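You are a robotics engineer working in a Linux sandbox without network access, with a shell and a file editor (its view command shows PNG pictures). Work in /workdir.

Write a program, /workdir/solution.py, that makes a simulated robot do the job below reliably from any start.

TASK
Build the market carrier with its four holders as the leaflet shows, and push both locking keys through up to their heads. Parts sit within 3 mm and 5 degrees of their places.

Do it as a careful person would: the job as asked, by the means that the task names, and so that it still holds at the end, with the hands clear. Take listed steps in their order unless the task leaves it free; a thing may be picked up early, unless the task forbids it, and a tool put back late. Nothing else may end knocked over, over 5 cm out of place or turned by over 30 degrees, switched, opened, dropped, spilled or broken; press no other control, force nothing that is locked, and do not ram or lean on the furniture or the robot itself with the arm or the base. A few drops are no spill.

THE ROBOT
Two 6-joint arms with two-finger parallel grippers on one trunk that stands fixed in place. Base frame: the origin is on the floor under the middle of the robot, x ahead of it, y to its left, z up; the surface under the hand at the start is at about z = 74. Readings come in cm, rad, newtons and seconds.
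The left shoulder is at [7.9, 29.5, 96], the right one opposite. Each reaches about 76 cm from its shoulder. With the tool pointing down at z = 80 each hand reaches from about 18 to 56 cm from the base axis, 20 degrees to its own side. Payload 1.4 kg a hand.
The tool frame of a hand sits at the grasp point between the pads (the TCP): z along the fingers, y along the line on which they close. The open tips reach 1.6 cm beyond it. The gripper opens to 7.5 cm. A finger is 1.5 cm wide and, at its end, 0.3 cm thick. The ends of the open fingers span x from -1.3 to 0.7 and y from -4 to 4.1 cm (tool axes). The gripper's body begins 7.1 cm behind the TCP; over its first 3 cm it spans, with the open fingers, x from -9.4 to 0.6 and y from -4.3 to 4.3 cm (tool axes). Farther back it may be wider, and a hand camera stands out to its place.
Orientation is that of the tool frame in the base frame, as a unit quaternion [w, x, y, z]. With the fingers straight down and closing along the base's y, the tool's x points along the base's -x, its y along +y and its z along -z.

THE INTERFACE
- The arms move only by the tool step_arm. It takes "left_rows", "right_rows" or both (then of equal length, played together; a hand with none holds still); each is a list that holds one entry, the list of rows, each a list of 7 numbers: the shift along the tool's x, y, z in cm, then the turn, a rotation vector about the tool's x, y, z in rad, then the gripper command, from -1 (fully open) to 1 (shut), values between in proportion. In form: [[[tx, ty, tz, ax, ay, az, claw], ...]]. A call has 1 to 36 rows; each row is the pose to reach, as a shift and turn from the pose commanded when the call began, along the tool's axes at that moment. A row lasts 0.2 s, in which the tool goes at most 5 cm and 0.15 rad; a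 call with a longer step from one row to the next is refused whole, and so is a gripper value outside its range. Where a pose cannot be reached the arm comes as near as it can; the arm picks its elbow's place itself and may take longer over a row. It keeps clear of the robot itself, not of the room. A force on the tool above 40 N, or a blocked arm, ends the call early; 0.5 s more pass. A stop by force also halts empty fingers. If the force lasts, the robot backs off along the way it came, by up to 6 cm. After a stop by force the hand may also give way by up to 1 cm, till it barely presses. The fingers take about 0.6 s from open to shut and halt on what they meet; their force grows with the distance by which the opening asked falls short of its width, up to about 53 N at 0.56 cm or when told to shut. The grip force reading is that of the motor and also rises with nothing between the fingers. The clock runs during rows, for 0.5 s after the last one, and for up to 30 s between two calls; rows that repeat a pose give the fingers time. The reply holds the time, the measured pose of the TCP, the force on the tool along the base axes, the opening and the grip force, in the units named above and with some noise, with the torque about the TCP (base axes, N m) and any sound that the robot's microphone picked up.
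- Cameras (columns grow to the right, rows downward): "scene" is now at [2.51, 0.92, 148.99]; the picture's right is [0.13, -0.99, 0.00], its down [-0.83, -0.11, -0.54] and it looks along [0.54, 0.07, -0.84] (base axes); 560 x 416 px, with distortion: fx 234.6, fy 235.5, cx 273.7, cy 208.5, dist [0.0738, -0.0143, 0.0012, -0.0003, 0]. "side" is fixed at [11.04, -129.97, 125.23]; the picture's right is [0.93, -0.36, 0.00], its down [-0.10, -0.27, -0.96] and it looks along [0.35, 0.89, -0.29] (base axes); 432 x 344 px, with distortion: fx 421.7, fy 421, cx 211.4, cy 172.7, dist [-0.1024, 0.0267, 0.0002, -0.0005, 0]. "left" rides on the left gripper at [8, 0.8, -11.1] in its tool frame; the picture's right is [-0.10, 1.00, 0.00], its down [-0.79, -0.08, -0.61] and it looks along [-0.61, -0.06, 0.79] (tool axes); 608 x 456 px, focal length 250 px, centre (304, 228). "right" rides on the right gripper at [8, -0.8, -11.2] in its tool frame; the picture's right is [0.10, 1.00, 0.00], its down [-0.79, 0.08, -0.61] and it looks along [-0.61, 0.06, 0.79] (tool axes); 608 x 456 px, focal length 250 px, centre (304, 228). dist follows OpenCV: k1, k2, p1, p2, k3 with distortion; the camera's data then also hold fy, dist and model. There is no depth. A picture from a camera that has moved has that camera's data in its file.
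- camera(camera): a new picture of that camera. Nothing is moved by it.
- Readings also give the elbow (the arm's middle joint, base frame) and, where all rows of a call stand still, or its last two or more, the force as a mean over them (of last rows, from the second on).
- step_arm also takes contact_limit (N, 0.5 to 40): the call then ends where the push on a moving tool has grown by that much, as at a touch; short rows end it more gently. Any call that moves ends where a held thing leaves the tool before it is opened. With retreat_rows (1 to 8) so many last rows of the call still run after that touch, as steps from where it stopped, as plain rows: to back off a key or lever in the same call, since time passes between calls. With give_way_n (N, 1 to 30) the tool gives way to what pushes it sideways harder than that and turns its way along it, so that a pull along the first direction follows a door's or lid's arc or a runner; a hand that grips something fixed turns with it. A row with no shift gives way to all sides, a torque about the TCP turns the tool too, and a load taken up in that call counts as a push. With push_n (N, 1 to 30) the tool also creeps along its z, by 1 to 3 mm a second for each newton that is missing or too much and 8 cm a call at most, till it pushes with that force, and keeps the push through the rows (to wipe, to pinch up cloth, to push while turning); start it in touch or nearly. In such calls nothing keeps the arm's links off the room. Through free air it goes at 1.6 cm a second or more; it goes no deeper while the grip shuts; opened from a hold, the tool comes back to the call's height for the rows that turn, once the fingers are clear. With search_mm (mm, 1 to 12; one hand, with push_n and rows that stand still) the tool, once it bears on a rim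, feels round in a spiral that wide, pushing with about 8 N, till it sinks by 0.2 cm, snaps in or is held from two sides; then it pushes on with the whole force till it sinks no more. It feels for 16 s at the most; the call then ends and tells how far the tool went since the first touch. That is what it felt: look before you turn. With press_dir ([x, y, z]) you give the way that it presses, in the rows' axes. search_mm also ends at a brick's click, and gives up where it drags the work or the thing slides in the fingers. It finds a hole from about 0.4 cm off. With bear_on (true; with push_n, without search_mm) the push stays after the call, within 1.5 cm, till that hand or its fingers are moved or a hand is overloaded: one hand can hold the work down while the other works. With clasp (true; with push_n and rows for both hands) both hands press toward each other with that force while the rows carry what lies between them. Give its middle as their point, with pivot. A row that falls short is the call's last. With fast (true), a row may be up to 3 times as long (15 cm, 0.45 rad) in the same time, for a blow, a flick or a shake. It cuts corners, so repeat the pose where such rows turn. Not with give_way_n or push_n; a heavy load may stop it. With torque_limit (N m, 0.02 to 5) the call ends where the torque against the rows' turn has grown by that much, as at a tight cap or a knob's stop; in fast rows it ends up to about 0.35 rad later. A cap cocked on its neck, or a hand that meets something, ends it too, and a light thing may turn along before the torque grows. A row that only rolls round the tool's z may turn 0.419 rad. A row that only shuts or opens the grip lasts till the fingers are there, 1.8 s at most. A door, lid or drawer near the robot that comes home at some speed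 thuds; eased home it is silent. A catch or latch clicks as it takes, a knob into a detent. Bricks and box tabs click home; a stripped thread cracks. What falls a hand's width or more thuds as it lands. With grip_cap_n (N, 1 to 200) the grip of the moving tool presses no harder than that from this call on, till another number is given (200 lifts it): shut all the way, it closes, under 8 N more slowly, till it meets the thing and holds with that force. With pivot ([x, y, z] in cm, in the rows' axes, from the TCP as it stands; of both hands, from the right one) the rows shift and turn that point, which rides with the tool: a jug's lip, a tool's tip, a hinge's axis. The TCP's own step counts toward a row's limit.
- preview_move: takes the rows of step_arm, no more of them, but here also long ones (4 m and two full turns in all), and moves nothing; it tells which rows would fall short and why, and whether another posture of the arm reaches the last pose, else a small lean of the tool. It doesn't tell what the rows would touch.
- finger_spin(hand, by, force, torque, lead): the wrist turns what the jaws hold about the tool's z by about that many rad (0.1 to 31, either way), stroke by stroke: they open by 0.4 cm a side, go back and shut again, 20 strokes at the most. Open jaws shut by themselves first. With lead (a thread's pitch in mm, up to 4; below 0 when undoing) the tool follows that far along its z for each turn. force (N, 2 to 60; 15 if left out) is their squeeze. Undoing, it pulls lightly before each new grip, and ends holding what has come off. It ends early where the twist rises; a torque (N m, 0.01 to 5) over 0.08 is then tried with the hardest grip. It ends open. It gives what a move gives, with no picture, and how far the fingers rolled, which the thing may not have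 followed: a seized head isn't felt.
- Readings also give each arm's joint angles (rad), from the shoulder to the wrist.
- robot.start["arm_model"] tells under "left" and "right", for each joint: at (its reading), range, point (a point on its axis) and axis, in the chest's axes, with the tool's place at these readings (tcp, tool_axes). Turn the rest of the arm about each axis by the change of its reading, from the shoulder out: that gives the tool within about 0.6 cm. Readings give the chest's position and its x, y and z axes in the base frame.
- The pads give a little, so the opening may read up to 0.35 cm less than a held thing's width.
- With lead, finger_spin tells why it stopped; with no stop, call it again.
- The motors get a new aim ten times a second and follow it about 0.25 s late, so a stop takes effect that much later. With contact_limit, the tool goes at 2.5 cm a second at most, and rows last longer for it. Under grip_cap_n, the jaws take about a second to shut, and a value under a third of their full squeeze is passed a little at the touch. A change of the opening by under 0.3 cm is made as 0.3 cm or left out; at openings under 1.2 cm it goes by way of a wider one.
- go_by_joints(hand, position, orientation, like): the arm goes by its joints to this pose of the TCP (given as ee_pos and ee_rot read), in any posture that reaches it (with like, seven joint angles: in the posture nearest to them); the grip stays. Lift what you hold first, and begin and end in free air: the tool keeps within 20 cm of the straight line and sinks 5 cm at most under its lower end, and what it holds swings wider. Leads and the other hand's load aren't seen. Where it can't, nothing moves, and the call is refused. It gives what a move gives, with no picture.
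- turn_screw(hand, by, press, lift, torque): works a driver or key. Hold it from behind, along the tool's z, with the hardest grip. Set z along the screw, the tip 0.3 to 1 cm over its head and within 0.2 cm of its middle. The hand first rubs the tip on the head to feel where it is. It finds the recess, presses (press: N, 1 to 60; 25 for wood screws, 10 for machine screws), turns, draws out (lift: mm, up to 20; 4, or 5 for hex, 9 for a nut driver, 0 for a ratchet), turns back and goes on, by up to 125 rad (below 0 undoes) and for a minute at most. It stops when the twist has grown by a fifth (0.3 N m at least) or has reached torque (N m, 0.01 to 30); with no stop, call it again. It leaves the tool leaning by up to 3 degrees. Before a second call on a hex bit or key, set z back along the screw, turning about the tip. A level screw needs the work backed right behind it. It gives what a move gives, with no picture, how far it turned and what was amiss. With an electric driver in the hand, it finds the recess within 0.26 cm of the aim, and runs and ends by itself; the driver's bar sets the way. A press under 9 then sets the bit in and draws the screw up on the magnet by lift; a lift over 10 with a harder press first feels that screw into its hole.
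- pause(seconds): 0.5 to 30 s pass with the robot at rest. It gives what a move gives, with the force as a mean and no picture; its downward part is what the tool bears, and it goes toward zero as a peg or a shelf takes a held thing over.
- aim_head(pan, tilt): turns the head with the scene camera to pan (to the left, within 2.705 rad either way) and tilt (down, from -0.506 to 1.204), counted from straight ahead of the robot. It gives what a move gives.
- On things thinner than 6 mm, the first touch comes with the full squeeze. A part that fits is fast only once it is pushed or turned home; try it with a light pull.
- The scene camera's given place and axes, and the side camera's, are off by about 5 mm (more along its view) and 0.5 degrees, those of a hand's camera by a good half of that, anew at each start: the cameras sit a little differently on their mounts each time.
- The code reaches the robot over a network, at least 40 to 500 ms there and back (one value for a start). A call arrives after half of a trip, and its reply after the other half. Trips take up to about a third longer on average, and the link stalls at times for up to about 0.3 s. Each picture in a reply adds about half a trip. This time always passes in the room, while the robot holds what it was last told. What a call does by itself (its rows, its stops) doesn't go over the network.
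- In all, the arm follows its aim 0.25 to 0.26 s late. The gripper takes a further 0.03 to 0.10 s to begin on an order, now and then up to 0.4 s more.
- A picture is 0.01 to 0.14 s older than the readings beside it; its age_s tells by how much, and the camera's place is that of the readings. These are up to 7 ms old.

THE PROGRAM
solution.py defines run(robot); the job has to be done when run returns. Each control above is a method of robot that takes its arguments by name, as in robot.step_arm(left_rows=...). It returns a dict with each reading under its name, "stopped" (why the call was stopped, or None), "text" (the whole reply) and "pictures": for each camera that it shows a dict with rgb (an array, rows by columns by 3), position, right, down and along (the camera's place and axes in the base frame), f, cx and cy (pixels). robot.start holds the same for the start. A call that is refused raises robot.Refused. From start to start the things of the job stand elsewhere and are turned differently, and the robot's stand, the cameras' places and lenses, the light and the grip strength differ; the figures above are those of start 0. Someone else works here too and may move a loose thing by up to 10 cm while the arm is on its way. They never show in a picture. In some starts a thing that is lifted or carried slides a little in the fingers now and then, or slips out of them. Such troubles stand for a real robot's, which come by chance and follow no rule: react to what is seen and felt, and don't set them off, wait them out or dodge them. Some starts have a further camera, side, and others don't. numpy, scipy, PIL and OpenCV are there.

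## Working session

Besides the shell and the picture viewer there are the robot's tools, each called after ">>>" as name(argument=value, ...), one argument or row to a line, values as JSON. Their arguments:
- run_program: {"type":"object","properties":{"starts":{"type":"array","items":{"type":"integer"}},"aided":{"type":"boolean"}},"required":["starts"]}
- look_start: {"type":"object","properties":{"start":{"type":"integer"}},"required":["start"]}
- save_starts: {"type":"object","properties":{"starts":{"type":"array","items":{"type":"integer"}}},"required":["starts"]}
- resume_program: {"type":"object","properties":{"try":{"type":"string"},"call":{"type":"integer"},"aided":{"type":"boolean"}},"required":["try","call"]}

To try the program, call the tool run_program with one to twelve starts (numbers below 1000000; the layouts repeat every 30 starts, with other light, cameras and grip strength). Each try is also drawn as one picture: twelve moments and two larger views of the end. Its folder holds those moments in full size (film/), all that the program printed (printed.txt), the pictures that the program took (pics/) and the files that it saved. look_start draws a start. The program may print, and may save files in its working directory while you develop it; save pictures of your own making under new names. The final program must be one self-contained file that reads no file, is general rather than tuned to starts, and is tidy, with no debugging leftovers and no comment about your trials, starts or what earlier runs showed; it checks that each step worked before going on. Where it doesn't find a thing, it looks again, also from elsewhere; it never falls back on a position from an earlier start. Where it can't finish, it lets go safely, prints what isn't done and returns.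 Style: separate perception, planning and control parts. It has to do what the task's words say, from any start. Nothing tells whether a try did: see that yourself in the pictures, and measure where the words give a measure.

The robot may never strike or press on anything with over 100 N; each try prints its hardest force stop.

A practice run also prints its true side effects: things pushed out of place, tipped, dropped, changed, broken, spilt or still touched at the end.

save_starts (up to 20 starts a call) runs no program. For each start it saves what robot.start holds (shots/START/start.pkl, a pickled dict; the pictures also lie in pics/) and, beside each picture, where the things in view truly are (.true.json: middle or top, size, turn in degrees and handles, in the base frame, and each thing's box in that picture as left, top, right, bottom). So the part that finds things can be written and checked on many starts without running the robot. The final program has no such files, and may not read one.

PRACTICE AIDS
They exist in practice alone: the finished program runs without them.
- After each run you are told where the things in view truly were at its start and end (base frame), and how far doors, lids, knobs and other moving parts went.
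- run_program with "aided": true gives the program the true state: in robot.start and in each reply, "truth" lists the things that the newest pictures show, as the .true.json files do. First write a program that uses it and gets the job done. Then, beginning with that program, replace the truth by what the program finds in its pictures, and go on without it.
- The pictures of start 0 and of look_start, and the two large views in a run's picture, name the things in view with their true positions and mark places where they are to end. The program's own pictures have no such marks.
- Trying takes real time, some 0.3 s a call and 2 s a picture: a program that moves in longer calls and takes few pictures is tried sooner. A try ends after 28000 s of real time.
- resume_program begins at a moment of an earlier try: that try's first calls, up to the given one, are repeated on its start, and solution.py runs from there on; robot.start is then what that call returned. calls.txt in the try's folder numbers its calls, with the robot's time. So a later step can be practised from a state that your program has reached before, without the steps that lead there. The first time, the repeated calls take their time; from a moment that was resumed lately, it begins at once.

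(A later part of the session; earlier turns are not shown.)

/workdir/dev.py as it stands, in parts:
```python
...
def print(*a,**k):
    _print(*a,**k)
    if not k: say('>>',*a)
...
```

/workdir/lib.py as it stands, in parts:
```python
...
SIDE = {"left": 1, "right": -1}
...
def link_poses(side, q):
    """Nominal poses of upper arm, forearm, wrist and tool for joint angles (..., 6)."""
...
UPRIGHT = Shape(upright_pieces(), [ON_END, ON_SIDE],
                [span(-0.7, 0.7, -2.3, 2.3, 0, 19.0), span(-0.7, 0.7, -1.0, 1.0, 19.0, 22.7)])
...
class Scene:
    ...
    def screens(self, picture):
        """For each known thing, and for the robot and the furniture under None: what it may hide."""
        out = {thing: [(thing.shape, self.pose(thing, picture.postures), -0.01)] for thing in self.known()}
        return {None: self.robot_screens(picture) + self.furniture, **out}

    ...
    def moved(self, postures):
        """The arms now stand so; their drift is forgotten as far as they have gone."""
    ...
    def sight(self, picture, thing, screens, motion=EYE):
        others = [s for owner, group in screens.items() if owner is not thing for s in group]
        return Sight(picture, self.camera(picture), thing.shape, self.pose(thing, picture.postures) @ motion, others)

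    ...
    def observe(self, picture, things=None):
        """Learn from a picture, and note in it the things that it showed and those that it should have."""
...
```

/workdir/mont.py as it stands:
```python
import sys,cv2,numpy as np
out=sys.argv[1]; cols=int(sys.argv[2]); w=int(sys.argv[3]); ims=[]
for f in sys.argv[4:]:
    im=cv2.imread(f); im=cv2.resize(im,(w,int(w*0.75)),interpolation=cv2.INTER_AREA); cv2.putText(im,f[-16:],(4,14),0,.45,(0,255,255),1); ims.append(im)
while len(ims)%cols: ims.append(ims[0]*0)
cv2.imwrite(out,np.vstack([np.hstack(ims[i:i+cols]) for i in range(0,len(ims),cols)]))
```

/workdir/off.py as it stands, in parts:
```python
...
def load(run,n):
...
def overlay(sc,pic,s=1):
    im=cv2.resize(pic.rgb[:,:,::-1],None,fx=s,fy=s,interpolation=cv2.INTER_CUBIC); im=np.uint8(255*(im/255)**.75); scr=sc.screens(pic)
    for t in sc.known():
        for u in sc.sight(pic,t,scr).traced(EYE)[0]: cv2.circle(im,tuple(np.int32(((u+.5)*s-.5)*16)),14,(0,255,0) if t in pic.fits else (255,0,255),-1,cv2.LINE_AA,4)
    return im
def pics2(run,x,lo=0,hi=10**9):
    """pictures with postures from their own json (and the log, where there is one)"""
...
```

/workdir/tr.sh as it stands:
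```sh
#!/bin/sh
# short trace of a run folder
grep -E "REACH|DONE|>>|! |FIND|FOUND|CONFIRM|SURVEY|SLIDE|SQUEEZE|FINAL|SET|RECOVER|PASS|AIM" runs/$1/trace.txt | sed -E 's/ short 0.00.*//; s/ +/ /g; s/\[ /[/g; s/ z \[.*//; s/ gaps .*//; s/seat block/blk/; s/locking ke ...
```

>>> run_program(
  starts=[183,184,185,186,187,188,189,190,191,192,193,194],
  aided=true,
)

```text
start 183: the program ran to its end; ended at 1674 s after 1017 calls; force stops 0; side effects: none; picture: runs/054_start183/film.png
truly, at the start (base frame, cm): carrier floor middle [52.5, 0.6, 74.9], turned -91.0 degrees; long divider middle [50.2, -19.9, 77.4], turned -1.0 degrees; long divider middle [50.2, -24.1, 77.4], turned -1.0 degrees; long divider middle [50.1, -28.3, 77.4], turned -1.0 degrees; cross divider middle [50.0, -32.5, 77.0], turned -1.0 degrees; carrier upright middle [46.6, -45.9, 85.3], turned 55.0 degrees; locking key middle [28.0, 17.2, 74.9], turned -160.0 degrees; carrier upright middle [44.8, -16.5, 85.3], turned 89.0 degrees; locking key middle [29.4, -19.0, 74.9], turned -40.0 degrees; handle bar middle [37.4, 2.6, 74.8], turned -88.0 degrees; stall card middle [35.3, -25.9, 77.9], turned -91.0 degrees; seat block middle [32.4, 36.4, 75.6], turned 168.0 degrees; market holder middle [45.8, 40.5, 81.9], turned -5.0 degrees; seat block middle [30.3, 44.7, 75.6], turned 114.0 degrees; market holder middle [47.5, 26.2, 81.9], turned -5.0 degrees; seat block middle [50.5, 51.3, 75.6], turned 154.0 degrees
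truly, at the end (base frame, cm): carrier floor middle [46.7, 0.5, 74.9], turned -91.0 degrees; long divider middle [37.3, 0.7, 77.4], turned 89.0 degrees; long divider middle [46.7, 0.5, 77.4], turned 89.0 degrees; long divider middle [56.1, 0.2, 77.4], turned 89.0 degrees; cross divider middle [46.8, 0.5, 77.8], turned -2.0 degrees; carrier upright middle [46.5, -11.3, 85.8], turned 89.0 degrees; locking key middle [46.9, 12.0, 96.1], turned 89.0 degrees; carrier upright middle [46.9, 12.3, 85.8], turned 89.0 degrees; locking key middle [46.5, -11.0, 96.2], turned -91.0 degrees; handle bar middle [46.7, 0.5, 94.4], turned 89.0 degrees; stall card middle [46.7, 0.6, 96.7], turned -91.0 degrees; seat block middle [51.6, -5.3, 76.4], turned 89.0 degrees; market holder middle [51.7, 6.0, 83.7], turned -1.0 degrees; seat block middle [41.6, -5.0, 76.4], turned -91.0 degrees; market holder middle [51.5, -5.2, 83.7], turned -2.0 degrees; seat block middle [41.8, 6.2, 76.4], turned -92.0 degrees
calls 1017 t 1673.7

start 184: the program ran to its end; ended at 2293 s after 1175 calls; force stops 0; side effects: none; picture: runs/054_start184/film.png
truly, at the start (base frame, cm): carrier floor middle [57.3, 2.4, 74.9], turned -84.0 degrees; long divider middle [54.4, -19.4, 77.4], turned -4.0 degrees; long divider middle [54.1, -23.6, 77.4], turned -4.0 degrees; long divider middle [53.8, -27.8, 77.4], turned -4.0 degrees; cross divider middle [53.5, -32.0, 77.0], turned -4.0 degrees; carrier upright middle [53.5, -44.0, 85.3], turned 98.0 degrees; locking key middle [32.8, -7.4, 74.9], turned 27.0 degrees; carrier upright middle [69.2, -17.8, 85.3], turned 177.0 degrees; locking key middle [33.9, 19.4, 74.9], turned 155.0 degrees; handle bar middle [39.7, 1.0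, 74.8], turned -87.0 degrees; stall card middle [39.1, -24.6, 77.9], turned -94.0 degrees; seat block middle [35.4, 28.6, 75.6], turned -7.0 degrees; market holder middle [48.0, 38.3, 81.9], turned -7.0 degrees; seat block middle [37.6, 37.1, 75.6], turned -115.0 degrees; market holder middle [45.4, 24.8, 81.9], turned -17.0 degrees; seat block middle [62.8, 48.7, 75.6], turned -30.0 degrees
truly, at the end (base frame, cm): carrier floor middle [48.7, 0.6, 74.9], turned -87.0 degrees; long divider middle [48.7, 0.5, 77.4], turned 93.0 degrees; long divider middle [39.3, 0.0, 77.4], turned 93.0 degrees; long divider middle [58.0, 1.1, 77.4], turned 93.0 degrees; cross divider middle [48.7, 0.5, 77.8], turned 3.0 degrees; carrier upright middle [48.0, 12.3, 85.8], turned 93.0 degrees; locking key middle [48.0, 12.0, 96.1], turned 93.0 degrees; carrier upright middle [49.3, -11.2, 85.8], turned -87.0 degrees; locking key middle [49.3, -10.9, 96.1], turned -87.0 degrees; handle bar middle [48.6, 0.6, 94.4], turned -87.0 degrees; stall card middle [48.7, 0.5, 96.7], turned -86.0 degrees; seat block middle [44.0, -5.3, 76.4], turned -87.0 degrees; market holder middle [53.8, -4.6, 83.7], turned 3.0 degrees; seat block middle [54.0, -4.8, 76.4], turned -87.0 degrees; market holder middle [53.2, 6.4, 83.7], turned 3.0 degrees; seat block middle [43.3, 5.8, 76.4], turned -87.0 degrees
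Mishap: a thing was not where it had been
Mishap: a long divider stands askew
calls 1175 t 2293.0

start 185: the program ran to its end; ended at 2526 s after 1362 calls; force stops 0; side effects: none; picture: runs/054_start185/film.png
truly, at the start (base frame, cm): carrier floor middle [45.9, 1.5, 74.9], turned -85.0 degrees; long divider middle [43.4, -17.9, 77.4], turned -4.0 degrees; long divider middle [43.2, -22.1, 77.4], turned -4.0 degrees; long divider middle [42.9, -26.3, 77.4], turned -4.0 degrees; cross divider middle [42.7, -30.5, 77.0], turned -4.0 degrees; carrier upright middle [45.5, -43.6, 85.3], turned -104.0 degrees; locking key middle [25.6, 9.5, 74.9], turned -90.0 degrees; carrier upright middle [39.1, -43.4, 85.3], turned -24.0 degrees; locking key middle [24.2, -0.5, 74.9], turned -128.0 degrees; handle bar middle [30.6, 1.5, 74.8], turned -90.0 degrees; stall card middle [28.2, -23.3, 77.9], turned -94.0 degrees; seat block middle [24.3, 36.2, 75.6], turned 156.0 degrees; market holder middle [36.1, 36.2, 81.9], turned 21.0 degrees; seat block middle [49.5, 37.7, 75.6], turned -92.0 degrees; market holder middle [39.5, 23.2, 81.9], turned -6.0 degrees; seat block middle [32.9, 48.0, 75.6], turned 29.0 degrees
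truly, at the end (base frame, cm): carrier floor middle [45.9, 1.6, 74.9], turned -85.0 degrees; long divider middle [55.2, 2.5, 77.4], turned 95.0 degrees; long divider middle [45.9, 1.6, 77.4], turned 95.0 degrees; long divider middle [36.5, 0.8, 77.4], turned 95.0 degrees; cross divider middle [45.9, 1.6, 77.8], turned 5.0 degrees; carrier upright middle [44.8, 12.9, 85.9], turned -85.0 degrees; locking key middle [25.6, 9.5, 74.9], turned -90.0 degrees; carrier upright middle [32.2, -49.7, 76.3], turned -77.0 degrees; locking key middle [24.2, -0.5, 74.9], turned -128.0 degrees; handle bar middle [45.9, 0.7, 93.3], turned -85.0 degrees; stall card middle [28.2, -23.3, 77.9], turned -94.0 degrees; seat block middle [40.4, 6.7, 76.4], turned 95.0 degrees; market holder middle [50.2, 7.5, 83.7], turned 5.0 degrees; seat block middle [50.3, 7.6, 76.4], turned -85.0 degrees; market holder middle [41.2, -4.4, 83.7], turned 5.0 degrees; seat block middle [51.3, -3.6, 76.4], turned -85.0 degrees
Mishap: the handle bar won't go into its seat
Mishap: the handle bar won't go into its seat
Mishap: the handle bar has not stayed in its seat
Mishap: a upright has left its seat
Mishap: no clear path for the right arm
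Mishap: no clear path for the right arm
Mishap: no clear path for the right arm
Mishap: no clear path for the right arm
Mishap: no clear path for the right arm
Not finished: no clear path for the right arm. Still to be fitted: upright, handle bar, locking key, locking key, stall card.
calls 1362 t 2526.2

start 186: the program ran to its end; ended at 1810 s after 1055 calls; force stops 0; side effects: none; picture: runs/054_start186/film.png
truly, at the start (base frame, cm): carrier floor middle [46.0, 1.5, 74.9], turned -90.0 degrees; long divider middle [43.0, -17.9, 77.4], turned -1.0 degrees; long divider middle [42.9, -22.1, 77.4], turned -1.0 degrees; long divider middle [42.9, -26.3, 77.4], turned -1.0 degrees; cross divider middle [42.8, -30.5, 77.0], turned -1.0 degrees; carrier upright middle [41.5, -46.3, 85.3], turned 114.0 degrees; locking key middle [24.4, 29.2, 74.9], turned -176.0 degrees; carrier upright middle [61.1, -29.9, 85.3], turned 13.0 degrees; locking key middle [25.0, -8.2, 74.9], turned 4.0 degrees; handle bar middle [30.7, 13.1, 74.8], turned -89.0 degrees; stall card middle [28.1, -24.0, 77.9], turned -91.0 degrees; seat block middle [32.5, 42.1, 75.6], turned -176.0 degrees; market holder middle [42.0, 38.9, 81.9], turned -12.0 degrees; seat block middle [33.3, 32.5, 75.6], turned -90.0 degrees; market holder middle [40.3, 22.6, 81.9], turned -9.0 degrees; seat block middle [40.2, 49.6, 75.6], turned -146.0 degrees
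truly, at the end (base frame, cm): carrier floor middle [46.0, 1.5, 74.9], turned -90.0 degrees; long divider middle [55.4, 1.4, 77.4], turned 90.0 degrees; long divider middle [46.0, 1.4, 77.4], turned 90.0 degrees; long divider middle [36.6, 1.4, 77.4], turned 90.0 degrees; cross divider middle [46.0, 1.4, 77.8], turned 0.0 degrees; carrier upright middle [46.0, 13.3, 85.8], turned 90.0 degrees; locking key middle [46.0, -10.0, 96.1], turned -90.0 degrees; carrier upright middle [46.0, -10.3, 85.8], turned 90.0 degrees; locking key middle [46.0, 13.0, 96.2], turned 90.0 degrees; handle bar middle [45.9, 1.5, 94.4], turned -90.0 degrees; stall card middle [46.0, 1.5, 96.7], turned -91.0 degrees; seat block middle [51.0, 7.1, 76.4], turned -90.0 degrees; market holder middle [50.8, -4.0, 83.7], turned 0.0 degrees; seat block middle [41.0, -4.1, 76.4], turned -90.0 degrees; market holder middle [40.9, -3.9, 83.7], turned 0.0 degrees; seat block middle [41.0, 7.1, 76.4], turned 90.0 degrees
Mishap: a seat block has left its seat
calls 1055 t 1810.0

start 187: the program ran to its end; ended at 1969 s after 1040 calls; force stops 0; side effects: none; picture: runs/054_start187/film.png
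truly, at the start (base frame, cm): carrier floor middle [56.0, 1.5, 74.9], turned -90.0 degrees; long divider middle [54.8, -19.3, 77.4], turned 0.0 degrees; long divider middle [54.8, -23.5, 77.4], turned 0.0 degrees; long divider middle [54.8, -27.7, 77.4], turned 0.0 degrees; cross divider middle [54.8, -31.9, 77.0], turned 0.0 degrees; carrier upright middle [55.8, -45.9, 74.7], turned 99.0 degrees; locking key middle [34.9, 9.7, 74.9], turned 167.0 degrees; carrier upright middle [73.8, -42.6, 74.7], turned 121.0 degrees; locking key middle [33.3, -6.3, 74.9], turned 145.0 degrees; handle bar middle [40.6, 1.5, 74.8], turned -90.0 degrees; stall card middle [39.9, -25.6, 77.9], turned -90.0 degrees; seat block middle [57.9, 47.0, 75.6], turned 139.0 degrees; market holder middle [46.2, 48.5, 81.9], turned 106.0 degrees; seat block middle [38.5, 32.2, 75.6], turned 144.0 degrees; market holder middle [52.1, 34.9, 81.9], turned 175.0 degrees; seat block middle [34.3, 42.5, 75.6], turned -152.0 degrees
truly, at the end (base frame, cm): carrier floor middle [46.8, -0.5, 74.9], turned -93.0 degrees; long divider middle [56.2, -0.9, 77.4], turned 87.0 degrees; long divider middle [37.4, 0.0, 77.4], turned 87.0 degrees; long divider middle [46.8, -0.5, 77.4], turned 87.0 degrees; cross divider middle [46.7, -0.5, 77.8], turned -3.0 degrees; carrier upright middle [47.4, 11.3, 85.8], turned -93.0 degrees; locking key middle [46.2, -12.0, 96.2], turned -93.0 degrees; carrier upright middle [46.2, -12.3, 85.8], turned -93.0 degrees; locking key middle [47.3, 11.0, 96.2], turned 87.0 degrees; handle bar middle [46.7, -0.4, 94.4], turned 87.0 degrees; stall card middle [46.7, -0.4, 96.7], turned -93.0 degrees; seat block middle [42.1, 5.4, 76.4], turned 87.0 degrees; market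 holder middle [51.3, -6.3, 83.7], turned -3.0 degrees; seat block middle [51.5, -6.4, 76.4], turned 87.0 degrees; market holder middle [51.9, 4.9, 83.7], turned 177.0 degrees; seat block middle [41.5, -5.8, 76.4], turned 87.0 degrees
calls 1040 t 1968.8

start 188: the program ran to its end; ended at 2360 s after 1289 calls; force stops 0; side effects: none; picture: runs/054_start188/film.png
truly, at the start (base frame, cm): carrier floor middle [52.9, 0.5, 74.9], turned -89.0 degrees; long divider middle [49.6, -18.2, 77.4], turned -1.0 degrees; long divider middle [49.5, -22.4, 77.4], turned -1.0 degrees; long divider middle [49.4, -26.6, 77.4], turned -1.0 degrees; cross divider middle [49.3, -30.9, 77.0], turned -1.0 degrees; carrier upright middle [63.7, -33.9, 85.3], turned 168.0 degrees; locking key middle [28.9, 22.8, 74.9], turned 112.0 degrees; carrier upright middle [37.8, -29.2, 78.6], turned 92.0 degrees; locking key middle [30.2, -7.1, 74.9], turned -122.0 degrees; handle bar middle [37.0, 1.2, 74.8], turned -84.0 degrees; stall card middle [34.6, -24.0, 77.9], turned -92.0 degrees; seat block middle [36.7, 23.0, 75.6], turned 77.0 degrees; market holder middle [50.1, 40.9, 81.9], turned 28.0 degrees; seat block middle [36.0, 48.7, 75.6], turned 8.0 degrees; market holder middle [46.1, 24.5, 81.9], turned 3.0 degrees; seat block middle [36.2, 36.1, 75.6], turned 20.0 degrees
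truly, at the end (base frame, cm): carrier floor middle [46.5, 0.0, 74.9], turned -92.0 degrees; long divider middle [56.0, -0.4, 77.4], turned 88.0 degrees; long divider middle [46.6, -0.1, 77.4], turned -92.0 degrees; long divider middle [37.2, 0.3, 77.4], turned 88.0 degrees; cross divider middle [46.6, 0.0, 77.8], turned -2.0 degrees; carrier upright middle [46.2, -11.8, 85.8], turned -92.0 degrees; locking key middle [46.9, 11.5, 96.1], turned 88.0 degrees; carrier upright middle [46.9, 11.8, 85.8], turned 88.0 degrees; locking key middle [46.2, -11.5, 96.2], turned -92.0 degrees; handle bar middle [46.6, 0.0, 94.4], turned -92.0 degrees; stall card middle [46.5, 0.1, 96.7], turned -92.0 degrees; seat block middle [41.7, 5.7, 76.4], turned 88.0 degrees; market holder middle [51.2, -5.8, 83.7], turned -3.0 degrees; seat block middle [51.7, 5.4, 76.4], turned -92.0 degrees; market holder middle [51.5, 5.3, 83.7], turned -2.0 degrees; seat block middle [41.4, -5.4, 76.4], turned -92.0 degrees
Mishap: a thing was not where it had been
Mishap: the left arm was stopped
Mishap: the right arm was stopped
Mishap: the right arm was stopped
Mishap: a thing was not where it had been
calls 1289 t 2359.7

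start 189: the program ran to its end; ended at 1648 s after 920 calls; force stops 0; side effects: none; picture: runs/054_start189/film.png
truly, at the start (base frame, cm): carrier floor middle [51.9, 8.0, 74.9], turned -87.0 degrees; long divider middle [51.4, -13.5, 77.4], turned -4.0 degrees; long divider middle [51.0, -17.7, 77.4], turned -4.0 degrees; long divider middle [50.7, -21.9, 77.4], turned -4.0 degrees; cross divider middle [50.4, -26.1, 77.0], turned -4.0 degrees; carrier upright middle [31.4, -30.4, 85.3], turned -16.0 degrees; locking key middle [30.4, 11.8, 74.9], turned 51.0 degrees; carrier upright middle [42.2, -38.6, 85.3], turned -131.0 degrees; locking key middle [28.6, 3.0, 74.9], turned 170.0 degrees; handle bar middle [36.3, 6.4, 74.8], turned -92.0 degrees; stall card middle [36.1, -18.7, 77.9], turned -94.0 degrees; seat block middle [38.0, 30.5, 75.6], turned 9.0 degrees; market holder middle [46.3, 41.2, 81.9], turned 1.0 degrees; seat block middle [33.7, 44.6, 75.6], turned -8.0 degrees; market holder middle [47.1, 29.2, 81.9], turned 1.0 degrees; seat block middle [42.9, 52.9, 75.6], turned -136.0 degrees
truly, at the end (base frame, cm): carrier floor middle [46.0, 6.5, 74.9], turned -87.0 degrees; long divider middle [55.3, 7.1, 77.4], turned -87.0 degrees; long divider middle [45.9, 6.5, 77.4], turned 93.0 degrees; long divider middle [36.6, 6.0, 77.4], turned 93.0 degrees; cross divider middle [45.9, 6.6, 77.8], turned 3.0 degrees; carrier upright middle [45.3, 18.3, 85.8], turned 93.0 degrees; locking key middle [45.3, 18.0, 96.2], turned 93.0 degrees; carrier upright middle [46.6, -5.3, 85.8], turned -87.0 degrees; locking key middle [46.6, -5.0, 96.1], turned -87.0 degrees; handle bar middle [45.9, 6.4, 94.4], turned -87.0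 degrees; stall card middle [45.9, 6.4, 96.7], turned -86.0 degrees; seat block middle [40.6, 11.8, 76.4], turned -87.0 degrees; market holder middle [51.1, 1.2, 83.7], turned 3.0 degrees; seat block middle [51.2, 1.2, 76.4], turned -87.0 degrees; market holder middle [50.5, 12.4, 83.7], turned 3.0 degrees; seat block middle [41.3, 0.6, 76.4], turned 93.0 degrees
calls 920 t 1648.2

start 190: the program ran to its end; ended at 1603 s after 996 calls; force stops 0; side effects: none; picture: runs/054_start190/film.png
truly, at the start (base frame, cm): carrier floor middle [53.5, 4.4, 74.9], turned 93.0 degrees; long divider middle [49.2, -14.2, 77.4], turned -1.0 degrees; long divider middle [49.1, -18.4, 77.4], turned -1.0 degrees; long divider middle [49.1, -22.6, 77.4], turned -1.0 degrees; cross divider middle [49.0, -26.8, 77.0], turned -1.0 degrees; carrier upright middle [27.4, -22.0, 85.3], turned -146.0 degrees; locking key middle [31.9, 31.7, 74.9], turned -107.0 degrees; carrier upright middle [51.8, -41.8, 85.3], turned -26.0 degrees; locking key middle [37.8, -7.8, 74.9], turned 125.0 degrees; handle bar middle [30.7, 4.4, 74.8], turned -83.0 degrees; stall card middle [34.3, -20.2, 77.9], turned -91.0 degrees; seat block middle [29.5, 43.8, 75.6], turned 37.0 degrees; market holder middle [45.6, 41.4, 81.9], turned -4.0 degrees; seat block middle [68.6, 33.8, 75.6], turned -101.0 degrees; market holder middle [42.2, 28.8, 81.9], turned 1.0 degrees; seat block middle [37.9, 54.4, 75.6], turned 60.0 degrees
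truly, at the end (base frame, cm): carrier floor middle [47.2, 4.3, 74.9], turned 94.0 degrees; long divider middle [56.6, 4.9, 77.4], turned -87.0 degrees; long divider middle [47.2, 4.3, 77.4], turned 93.0 degrees; long divider middle [37.9, 3.7, 77.4], turned 94.0 degrees; cross divider middle [47.2, 4.3, 77.8], turned 3.0 degrees; carrier upright middle [46.4, 16.1, 85.8], turned -86.0 degrees; locking key middle [46.5, 15.8, 96.2], turned 94.0 degrees; carrier upright middle [47.9, -7.4, 85.8], turned 94.0 degrees; locking key middle [47.9, -7.1, 96.2], turned -86.0 degrees; handle bar middle [47.1, 4.4, 94.4], turned -86.0 degrees; stall card middle [47.2, 4.4, 96.7], turned -86.0 degrees; seat block middle [52.5, -1.0, 76.4], turned 93.0 degrees; market holder middle [42.7, -1.4, 83.7], turned -176.0 degrees; seat block middle [42.6, -1.6, 76.4], turned -86.0 degrees; market holder middle [52.4, -0.9, 83.7], turned 4.0 degrees; seat block middle [51.8, 10.2, 76.4], turned -86.0 degrees
Mishap: a long divider stands askew
Mishap: the left arm was stopped
calls 996 t 1602.8

start 191: the program ran to its end; ended at 1767 s after 1021 calls; force stops 0; side effects: none; picture: runs/054_start191/film.png
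truly, at the start (base frame, cm): carrier floor middle [57.2, -6.4, 74.9], turned -90.0 degrees; long divider middle [54.8, -24.3, 77.4], turned 0.0 degrees; long divider middle [54.8, -28.5, 77.4], turned 0.0 degrees; long divider middle [54.8, -32.7, 77.4], turned 0.0 degrees; cross divider middle [54.8, -36.9, 77.0], turned 0.0 degrees; carrier upright middle [34.9, -32.8, 85.3], turned 151.0 degrees; locking key middle [34.5, 5.6, 74.9], turned -158.0 degrees; carrier upright middle [69.8, -33.5, 85.3], turned 166.0 degrees; locking key middle [41.0, 15.2, 74.9], turned -78.0 degrees; handle bar middle [41.2, -3.7, 74.8], turned -92.0 degrees; stall card middle [40.0, -30.6, 77.9], turned -90.0 degrees; seat block middle [39.3, 31.0, 75.6], turned 42.0 degrees; market holder middle [51.7, 31.9, 81.9], turned 0.0 degrees; seat block middle [63.5, 44.3, 75.6], turned -101.0 degrees; market holder middle [53.0, 14.6, 81.9], turned -2.0 degrees; seat block middle [43.6, 22.5, 75.6], turned -22.0 degrees
truly, at the end (base frame, cm): carrier floor middle [46.2, -7.0, 74.9], turned -92.0 degrees; long divider middle [55.6, -7.4, 77.4], turned 88.0 degrees; long divider middle [36.8, -6.7, 77.4], turned 88.0 degrees; long divider middle [46.2, -7.1, 77.4], turned 88.0 degrees; cross divider middle [46.2, -7.1, 77.8], turned -2.0 degrees; carrier upright middle [46.5, 4.8, 85.8], turned 88.0 degrees; locking key middle [46.5, 4.5, 96.1], turned 88.0 degrees; carrier upright middle [45.8, -18.8, 85.8], turned -92.0 degrees; locking key middle [45.8, -18.5, 96.2], turned -92.0 degrees; handle bar middle [46.1, -7.0, 94.4], turned -92.0 degrees; stall card middle [46.1, -6.9, 96.7], turned -91.0 degrees; seat block middle [51.3, -1.6, 76.4], turned 88.0 degrees; market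 holder middle [50.9, -12.6, 83.7], turned -2.0 degrees; seat block middle [41.3, -1.2, 76.4], turned 88.0 degrees; market holder middle [51.2, -1.7, 83.7], turned -2.0 degrees; seat block middle [41.0, -12.4, 76.4], turned -92.0 degrees
Mishap: a thing was not where it had been
Mishap: the right arm was stopped
calls 1021 t 1767.0

start 192: the program ran to its end; ended at 1719 s after 834 calls; force stops 0; side effects: none; picture: runs/054_start192/film.png
truly, at the start (base frame, cm): carrier floor middle [46.0, 5.8, 74.9], turned -90.0 degrees; long divider middle [43.4, -12.0, 77.4], turned 0.0 degrees; long divider middle [43.4, -16.2, 77.4], turned 0.0 degrees; long divider middle [43.4, -20.4, 77.4], turned 0.0 degrees; cross divider middle [43.5, -24.6, 77.0], turned 0.0 degrees; carrier upright middle [36.4, -37.9, 85.3], turned -81.0 degrees; locking key middle [27.1, 42.3, 74.9], turned 162.0 degrees; carrier upright middle [58.2, -38.4, 85.3], turned -146.0 degrees; locking key middle [23.0, -12.4, 74.9], turned -53.0 degrees; handle bar middle [30.6, 6.5, 74.8], turned -90.0 degrees; stall card middle [28.6, -18.4, 77.9], turned -90.0 degrees; seat block middle [31.2, 54.1, 75.6], turned 29.0 degrees; market holder middle [39.0, 40.9, 81.9], turned 6.0 degrees; seat block middle [23.9, 22.7, 75.6], turned -121.0 degrees; market holder middle [41.7, 29.1, 81.9], turned 0.0 degrees; seat block middle [49.1, 47.0, 75.6], turned 119.0 degrees
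truly, at the end (base frame, cm): carrier floor middle [46.0, 5.7, 74.9], turned -90.0 degrees; long divider middle [55.5, 5.8, 77.4], turned -90.0 degrees; long divider middle [46.1, 5.7, 77.4], turned 90.0 degrees; long divider middle [36.7, 5.7, 77.4], turned 90.0 degrees; cross divider middle [46.1, 5.7, 77.8], turned 1.0 degrees; carrier upright middle [46.1, -6.0, 85.8], turned 90.0 degrees; locking key middle [46.0, 17.2, 96.1], turned 90.0 degrees; carrier upright middle [46.0, 17.6, 85.8], turned -90.0 degrees; locking key middle [46.1, -5.7, 96.1], turned -90.0 degrees; handle bar middle [46.0, 5.8, 94.4], turned 90.0 degrees; stall card middle [46.0, 5.8, 96.7], turned -90.0 degrees; seat block middle [51.0, 0.2, 76.4], turned -90.0 degrees; market holder middle [50.9, 0.3, 83.7], turned 0.0 degrees; seat block middle [41.1, 0.1, 76.4], turned 90.0 degrees; market holder middle [50.8, 11.3, 83.7], turned 0.0 degrees; seat block middle [51.0, 11.4, 76.4], turned 90.0 degrees
calls 834 t 1718.8

start 193: the program ran to its end; ended at 1980 s after 1071 calls; force stops 0; side effects: none; picture: runs/054_start193/film.png
truly, at the start (base frame, cm): carrier floor middle [51.2, 1.5, 74.9], turned -92.0 degrees; long divider middle [45.1, -19.5, 77.4], turned -5.0 degrees; long divider middle [44.7, -23.7, 77.4], turned -5.0 degrees; long divider middle [44.3, -27.8, 77.4], turned -5.0 degrees; cross divider middle [43.9, -32.0, 77.0], turned -5.0 degrees; carrier upright middle [64.4, -41.2, 85.3], turned -46.0 degrees; locking key middle [29.2, -8.7, 74.9], turned -150.0 degrees; carrier upright middle [45.0, -45.2, 85.3], turned -27.0 degrees; locking key middle [29.9, 0.1, 74.9], turned 32.0 degrees; handle bar middle [35.6, 1.5, 74.8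], turned -90.0 degrees; stall card middle [29.7, -24.4, 77.9], turned -95.0 degrees; seat block middle [30.0, 20.0, 75.6], turned -177.0 degrees; market holder middle [46.6, 37.4, 81.9], turned -112.0 degrees; seat block middle [36.1, 49.4, 75.6], turned 119.0 degrees; market holder middle [45.7, 22.7, 81.9], turned -108.0 degrees; seat block middle [34.3, 37.7, 75.6], turned -154.0 degrees
truly, at the end (base frame, cm): carrier floor middle [46.0, 0.3, 74.9], turned -94.0 degrees; long divider middle [55.4, -0.5, 77.4], turned 86.0 degrees; long divider middle [46.0, 0.3, 77.4], turned 86.0 degrees; long divider middle [36.6, 1.0, 77.4], turned 86.0 degrees; cross divider middle [46.0, 0.2, 77.8], turned -5.0 degrees; carrier upright middle [46.9, 12.1, 85.8], turned -94.0 degrees; locking key middle [45.1, -11.2, 96.2], turned -94.0 degrees; carrier upright middle [45.1, -11.5, 85.8], turned 86.0 degrees; locking key middle [46.8, 11.8, 96.1], turned 86.0 degrees; handle bar middle [45.9, 0.4, 94.4], turned 86.0 degrees; stall card middle [45.9, 0.3, 96.7], turned -94.0 degrees; seat block middle [50.5, -5.7, 76.4], turned 86.0 degrees; market holder middle [50.4, -5.7, 83.7], turned 175.0 degrees; seat block middle [51.4, 5.5, 76.4], turned 85.0 degrees; market holder middle [40.6, -4.8, 83.7], turned 176.0 degrees; seat block middle [41.4, 6.3, 76.4], turned 85.0 degrees
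Mishap: the left arm was stopped
Mishap: the right arm was stopped
Mishap: a thing was not where it had been
calls 1071 t 1980.2

start 194: the simulator could not run this start; take another
```

```bash
cd /workdir; cp bak/solution_051.py solution.py; ./tr.sh 054_start185 | tail -32; grep -n "REACH" runs/054_start185/trace.txt | tail -8 | cut -c1-120
```

```text
 AIM #1049 left [46. 4. 99.]
>> Mishap: the handle bar won't go into its seat
RECOVER #1116 SET [51.4 27.5 82.2] up1
#1133 handle bar [49.6 29.3 75.8] left c1.71 w3.4 [2. 0. 1.4]
>> Mishap: the handle bar has not stayed in its seat
RECOVER #1187
FIND doubt #1190 upright
 CONFIRM? upright [47.3 -10.6 85.9] up [-0. 0. 1.]
 CONFIRMED False
 CONFIRM? upright [51.7 -21.9 77.1] up [1. 0. 0.]
 CONFIRMED True [51.3, -21.3, 77.1] -49.0 90 [76.4, 77.8]
 FOUND elsewhere True
>> Mishap: a upright has left its seat
RECOVER #1215
#1217 upright [51. -20.3 78.2] right c4.51 w4.6 [0.6 0. 9. ]
>> Mishap: no clear path for the right arm
RECOVER #1229 SET [32.8 -43.4 74. ] up1
#1247 upright [32.5 -44.2 89.4] right c1.35 w4.6 [0. 0. 15.]
>> Mishap: no clear path for the right arm
RECOVER #1259 SET [53.9 -49. 74. ] up1
#1274 upright [53.3 -49. 86. ] right c1.81 w4.6 [0. 0. 12.]
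>> Mishap: no clear path for the right arm
RECOVER #1288 SET [50.5 -46.8 74. ] up1
#1305 upright [50.5 -46.1 94. ] right c2.13 w1.4 [0. 0. 20.]
 AIM #1311 right [50. -43. 95.]
>> Mishap: no clear path for the right arm
RECOVER #1318 SET [43. -45.8 76.3] up0
#1333 upright [23.3 -51.8 76.8] right c1.92 w1.4 [0. 0. 20.]
>> Mishap: no clear path for the right arm
>> Not finished: no clear path for the right arm. Still to be fitted: upright, handle bar, key, locking key, stall card. SET [43.4 -47.4 76.3] up0
>> calls 1362 t 2526.2

436:REACH #700 t1408 handle bar [29.4 29.  75.8] left c1.96 w3.4 [2.  0.  1.4] z [ 0.4  0.6 -0.7]
567:REACH #895 t1722 handle bar [45.5 46.1 75.8] left c1.60 w3.4 [2.  0.  1.4] z [ 0.7 -0.  -0.7]
704:REACH #1133 t2064 handle bar [49.6 29.3 75.8] left c1.71 w3.4 [2.  0.  1.4] z [ 0.5 -0.4 -0.7]
765:REACH #1217 t2244 upright [ 51.  -20.3  78.2] right c4.51 w4.6 [0.6 0.  9. ] z [-0.2  0.5 -0.9]
786:REACH #1247 t2306 upright [ 32.5 -44.2  89.4] right c1.35 w4.6 [ 0.  0. 15.] z [ 0.5  0.5 -0.7]
807:REACH #1274 t2357 upright [ 53.3 -49.   86. ] right c1.81 w4.6 [ 0.  0. 12.] z [ 0.9 -0.2 -0.3]
828:REACH #1305 t2412 upright [ 50.5 -46.1  94. ] right c2.13 w1.4 [ 0.  0. 20.] z [ 0.  -1.  -0.3]
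850:REACH #1333 t2470 upright [ 23.3 -51.8  76.8] right c1.92 w1.4 [ 0.  0. 20.] z [ 0.8  0.2 -0.5]
```

View /workdir/runs/054_start185/film.png

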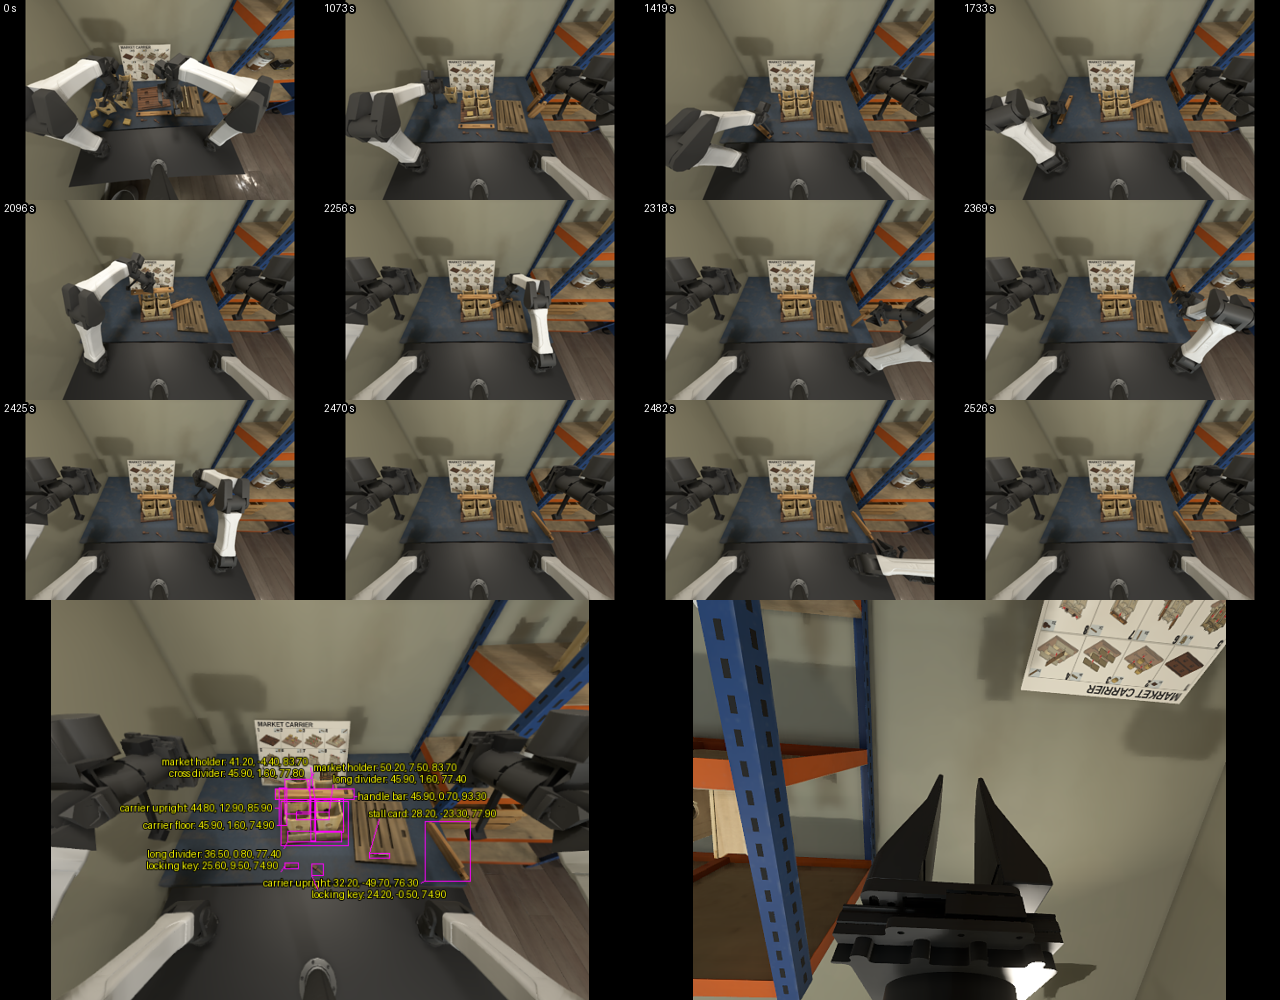

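```bash
cd /workdir; n=$(grep -n "REACH.*upright" runs/054_start185/trace.txt | head -1 | cut -d: -f1); sed -n "$n,470p" runs/054_start185/trace.txt | cut -c1-150
```

```text
REACH #555 t1123 upright [ 39.4 -44.1  86.8] right c0.92 w1.4 [ 0.  0. 12.] z [ 0.2  0.5 -0.9]
    o238s 50/59 fl 49/55 #558
    o239r 55/68 fl - #560
    o240s 48/58 fl 49/54 #561
    o241r 48/65 fl - #563
    o242s 49/59 fl 48/54 #564
    at [-0.8 0.6 -0.2|-0.4 0.0 0.3]
    o243r 64/76 fl - #569
    held [1.7 -0.1 -0.1|0.8 0.1 -0.2] gap 1.34
  SET [ 43.7 -49.6  76.3] up0
    o244r 64/75 fl 27/32 #571
    o245s 43/50 fl 48/55 #572
    o246r 61/74 fl - #574
    o247s 33/38 fl 49/54 #575
    lower [ 43.7 -49.6  76.3]
    held [2.0 -0.0 0.1|0.7 0.3 -0.2] gap 1.34
    o248r 62/71 fl - #582
REACH #582 t1184 upright [ 45. -44.  94.] right c1.33 w1.4 [ 0.  0. 20.] z [ 0.9 -0.2 -0.3]
    o249s 43/50 fl 48/54 #584
    o250r 62/70 fl - #586
    o251s 28/32 fl 48/54 #587
    o252r 75/81 fl - #589
    o253s 30/34 fl 48/54 #590
    at [0.3 0.3 -0.3|-0.5 -0.2 0.0]
    o254r 58/63 fl - #597
    held [-0.5 -0.1 0.6|0.5 0.7 -0.0] gap 1.37
  INSERT [11.8  0.   0.6] z [ 1.   0.1 -0.3]
    o255r 55/64 fl - #599 [55.2 -66.0 212.1|-14.5 -12.9 2.3]  
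    o256s - fl 20/22 #600 [55.2 -66.0 212.1|-14.5 -12.9 2.3]  
    o257r 55/63 fl - #602 [13.6 2.1 25.5|0.5 0.4 0.4]  
    o258s - fl - #603 [13.6 2.1 25.5|0.5 0.4 0.4]  
    o259r 58/63 fl - #605 [12.0 4.4 24.2|0.9 0.6 0.5]  
    o260l 124/147 fl 116/149 #606 [12.4 -2.3 25.1|-0.3 0.5 0.0]  
   try 1
    o261r 58/64 fl - #608 [-0.6 5.1 19.6|5.0 7.5 0.0]  
    o262l 124/143 fl 122/155 #609 [-0.8 5.7 19.4|5.2 7.5 -0.0]  
    o263r 59/64 fl - #615 [-4.7 4.5 14.9|5.1 8.4 0.8]  
    o264l 117/141 fl 118/148 #616 [-4.7 3.6 14.7|4.9 8.4 0.8]  
    o265r 61/66 fl - #621 [-4.2 4.3 17.8|4.8 7.4 -0.1]  
    o266l 125/143 fl 119/151 #622 [-4.4 4.2 17.8|4.7 7.5 -0.2]  
    start #622 [-4.4 4.2 17.8|4.7 7.5 -0.2]  
    o267r 55/65 fl - #624 [1.0 -4.2 -0.1|-1.0 -0.5 -0.1]  
    o268l 95/124 fl 103/136 #625 [0.7 -1.2 -0.2|-0.2 -0.4 -0.1]  
    worked True #625 [0.7 -1.2 -0.2|-0.2 -0.4 -0.1]  F[4. 5. 3.]
    o269r 69/74 fl - #629 [0.0 -0.0 -0.0|0.1 0.1 0.2]  
    o270l 143/171 fl 108/142 #630 [0.0 -0.0 0.0|0.3 0.1 0.1]  
  DONE upright tries 1 short 0.00 [44.8, 13.4, 85.8] -85.0 0 [74.5, 97.2]
REACH #630 t1263 upright [ 23.5 -51.7  77. ] right c1.21 w1.4 [ 0.  0. 20.] z [ 0.7  0.1 -0.7]
    o271s 56/70 fl 42/48 #633
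    o272r 114/118 fl - #635
    o273s 59/71 fl 43/48 #636
    o274r 90/102 fl - #638
    o275s 54/64 fl 42/48 #639
    at [-0.4 0.4 0.8|-0.3 -0.0 -0.1]
    o276r 73/88 fl - #645
    held [-0.3 0.0 0.7|0.5 0.2 0.2] gap 1.37
  INSERT [-11.8   0.    0.6] z [ 0.7  0.1 -0.7]
    o277r 69/89 fl - #647 [49.3 60.6 52.5|5.3 12.8 -16.7]  
    o278s 23/27 fl 43/48 #648 [49.1 59.1 52.4|4.9 12.8 -16.6]  
    o279r 75/88 fl - !hol #650 [20.8 -2.2 29.8|-0.2 0.2 -0.3]  
    o280s 15/17 fl 42/48 #651 [20.8 -2.8 29.8|-0.3 0.2 -0.3]  
    o281r 76/89 fl - !hol #653 [21.3 -2.5 29.9|-0.3 0.1 -0.3]  
    o282l 43/51 fl 95/126 #654 [21.4 -3.5 30.2|-0.2 0.1 -0.3]  
   try 1
    o283r 77/90 fl 10/12 #656 [-3.1 0.6 17.0|4.6 7.9 -0.3]  
    o284l 36/43 fl 94/127 #657 [-3.0 -0.5 16.9|4.4 7.9 -0.3]  
    start #660 [-4.2 3.9 20.6|5.4 8.1 0.4]  
    o285r 70/90 fl 16/17 #662 [0.9 0.7 0.3|0.0 0.1 0.3]  
    o286l 23/29 fl 95/129 #663 [1.0 0.2 0.5|0.0 0.1 0.2]  
    worked True #663 [1.0 0.2 0.5|0.0 0.1 0.2]  F[-5. -3.  5.]
    o287r 88/108 fl 14/15 #667 [0.0 0.0 0.0|-0.3 0.3 0.2]  
    o288l 71/77 fl 98/129 #668 [0.0 0.0 0.0|-0.2 0.3 0.1]  
  DONE upright tries 1 short 0.00 [46.9, -10.2, 85.8] -84.0 0 [74.5, 97.2]
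REACH #668 t1343 handle bar [30.9 -0.9 76.2] left c1.90 w3.4 [-2.   0.   1.3] z [-0.   0.3 -1. ]
    o289s 45/53 fl 39/44 #671
    o290l 120/134 fl 78/99 #673
    o291s - fl - #674
    o292l 114/126 fl 61/77 #676
    o293s - fl - #677
    at [-0.2 0.6 -1.1|-0.5 -0.3 0.4]
    o294l 80/87 fl 77/92 #684
    held [1.2 0.1 0.2|-0.5 0.3 -0.9] gap 3.33
  SET [31.1 31.4 74. ] up1
    o295l 79/87 fl 101/137 #687
    o296s 33/37 fl 39/45 #688
    o297l 79/86 fl 23/38 #690
    o298s 35/37 fl 40/45 #691
    lower [31.1 31.4 74. ]
    held [1.2 0.1 -0.1|-1.4 0.2 -1.1] gap 3.33
    o299l 116/133 fl 11/15 #700
REACH #700 t1408 handle bar [29.4 29.  75.8] left c1.96 w3.4 [2.  0.  1.4] z [ 0.4  0.6 -0.7]
    o300s 55/59 fl 40/45 #702
    o301l 99/108 fl 63/82 #704
    o302s 19/20 fl 38/44 #705
    o303l 96/103 fl - #707
    o304s - fl 39/44 #708
    at [0.9 0.3 0.6|0.2 -0.1 0.2]
    o305l 72/85 fl - #716
    held [-1.4 -0.0 0.2|0.1 -0.1 -0.0] gap 3.36
  INSERT [ 0.   0.  19.6] z [ 0.1 -0.7 -0.7]
    o306l 66/85 fl - #718 [30.0 -29.5 83.3|-0.5 -2.3 23.2] sway[-0.5 -0.6  0. ] 
    o307s 61/65 fl 39/45 #719 [29.7 -29.5 83.2|-0.5 -2.3 23.2] sway[-0.5 -0.6  0. ] 
    o308l 72/85 fl - #721 [3.1 -1.0 59.7|-0.1 -0.4 0.6] sway[-0.5 -0.6  0. ] 
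    o309s 53/62 fl 40/45 #722 [3.0 -1.1 59.7|-0.1 -0.3 0.6] sway[-0.5 -0.6  0. ] 
    o310l 68/83 fl - #724 [2.9 -1.0 59.8|-0.0 -0.3 0.5] sway[-0.5 -0.6  0. ] 
    o311r 125/138 fl 92/114 #725 [2.6 -1.0 59.8|0.1 -0.3 0.5] sway[-0.4 -0.6  0. ] 
   try 1
    o312l 70/84 fl - #727 [0.4 1.8 38.0|0.2 -0.3 -0.1] sway[-0.4 -0.6  0. ] 
    o313r 109/121 fl 91/115 #728 [0.4 1.8 38.0|0.2 -0.4 -0.1] sway[-0.4 -0.6  0.1] 
    start #733 [-0.5 0.9 42.0|-0.2 -0.1 -0.0] sway[-0.4 -0.6  0.1] 
    o314l 60/78 fl - #735 [-1.1 -0.7 31.2|-0.9 -2.8 -0.1] sway[ 0. -0.  0.] 
    o315r 104/114 fl 91/115 #736 [-0.7 0.5 31.3|-1.0 -2.7 -0.0] sway[-0.3 -1.3 -0. ] 
    worked False #736 [-0.7 0.5 31.3|-1.0 -2.7 -0.0] sway[-0.3 -1.3 -0. ] F[ 6. -2.  4.]
   try 2
    o316l 65/79 fl - #740 [1.4 1.0 38.5|0.3 -0.7 0.3] sway[ 0. -0.  0.] 
    o317r 110/124 fl 91/114 #741 [1.7 1.4 38.4|0.3 -0.7 0.3] sway[-0.4 -0.5  0. ] 
    start #745 [0.2 0.1 41.3|-0.1 0.1 0.1] sway[-0.4 -0.5  0. ] 
    o318l 35/51 fl - #747 [-0.3 -2.4 23.4|-0.7 -6.7 -0.7] sway[-0. -0.  0.] 
    o319r 99/107 fl 91/115 #748 [-0.4 -0.5 28.1|-1.3 -4.3 -0.4] sway[-2.1 -2.2 -0. ] 
    worked False #748 [-0.4 -0.5 28.1|-1.3 -4.3 -0.4] sway[-2.1 -2.2 -0. ] F[ 2. -0.  6.]
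   try 3
    o320l 51/61 fl - #752 [2.5 0.5 37.1|0.4 -1.0 0.7] sway[ 0.3 -0.4  0. ] 
    o321r 111/120 fl 86/113 #753 [1.6 0.6 37.2|0.5 -1.1 0.6] sway[ 1.1 -0.5 -0. ] 
    start #758 [0.2 0.2 41.8|-0.0 -0.2 0.6] sway[ 1.1 -0.5 -0. ] 
    o322l MISS fl - !bar #760 [-0.5 -0.2 31.6|-0.5 1.0 -0.5] sway[-0. -0.  0.] 
```

```bash
cd /workdir; cat > q52.py <<'EOF'
from off import *
run='054_start185'
x=load(run,668); sc=x.scene
for t in sc.things: t.seen=5
up=[s.thing for s in x.seats if s.shape is UPRIGHT][1]
ims=[]
for p in pics2(run,x,667,730):
    sc.moved(p.postures); sc.observe(p)
    print(p.n,p.camera,len(sc.sight(p,up,sc.screens(p))),'%d/%d'%(p.fits[up].hits,p.fits[up].count) if up in p.fits else 'MISS' if up in p.misses else '-',end=' | ')
    if p.n in(667,668,671,673,725): cv2.imwrite('/tmp/m%d.png'%p.n,overlay(sc,p,2))
L=pickle.load(open('runs/%s/log.pkl'%run,'rb'))
print()
for l in L:
    if 660<=l[0]<=672: print(l[0],l[1],l[3],l[5],l[6],link_poses(SIDE[l[1]],l[3])[3][:3,3])
EOF
python3 q52.py; python3 mont.py /tmp/m.png 2 800 /tmp/m667.png /tmp/m668.png /tmp/m671.png /tmp/m725.png
```

```text
667 right 105 88/110 | 668 left 78 73/79 | 671 scene 21 18/21 | 673 left 0 - | 674 scene 10 - | 676 left 0 - | 677 scene 15 12/15 | 684 left 0 - | 687 left 0 - | 688 scene 21 18/21 | 690 left 0 - | 691 scene 21 18/21 | 700 left 0 - | 702 scene 21 18/21 | 704 left 0 - | 705 scene 21 18/21 | 707 left 0 - | 708 scene 21 18/21 | 716 left 0 - | 718 left 56 MISS | 719 scene 21 18/21 | 721 left 52 MISS | 722 scene 21 20/21 | 724 left 52 MISS | 725 right 15 13/15 | 727 left 51 MISS | 728 right 15 12/15 | 
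660 right [0.44 0.05 2.06 0.18 1.74 0.3 ] [ 4.1  3.1 -0.3] 1.37 [ 45.32 -13.02  96.12]
661 right [0.53 0.23 1.84 0.36 1.87 0.3 ] [-4.6 -3.3  4.6] 1.37 [ 46.45 -10.43  94.54]
664 right [0.53 0.23 1.84 0.36 1.87 0.3 ] [1.2 1.6 0.5] 1.37 [ 46.51 -10.45  94.61]
665 right [0.53 0.23 1.84 0.36 1.87 0.3 ] [ 2.9  1.7 -0.4] 2.35 [ 46.51 -10.43  94.61]
666 right [0.57 0.1  1.87 0.47 1.89 0.33] [3.8 1.7 0.6] 2.35 [ 43.29 -10.94  97.76]
669 left [ 0.   -0.6   1.9   0.69  1.57  0.  ] [-0.8 -1.7 -2.9] 0.0 [ 35.13  29.93 116.16]
670 right [-0.01 -0.61  1.9   0.7   1.56 -0.01] [1.5 1.2 1.7] 2.35 [ 35.   -30.08 116.37]
672 left [ 1.02  0.85  1.27  1.21  1.67 -0.44] [-3.4  5.1  0.5] 4.9 [28.54  0.09 83.02]
```

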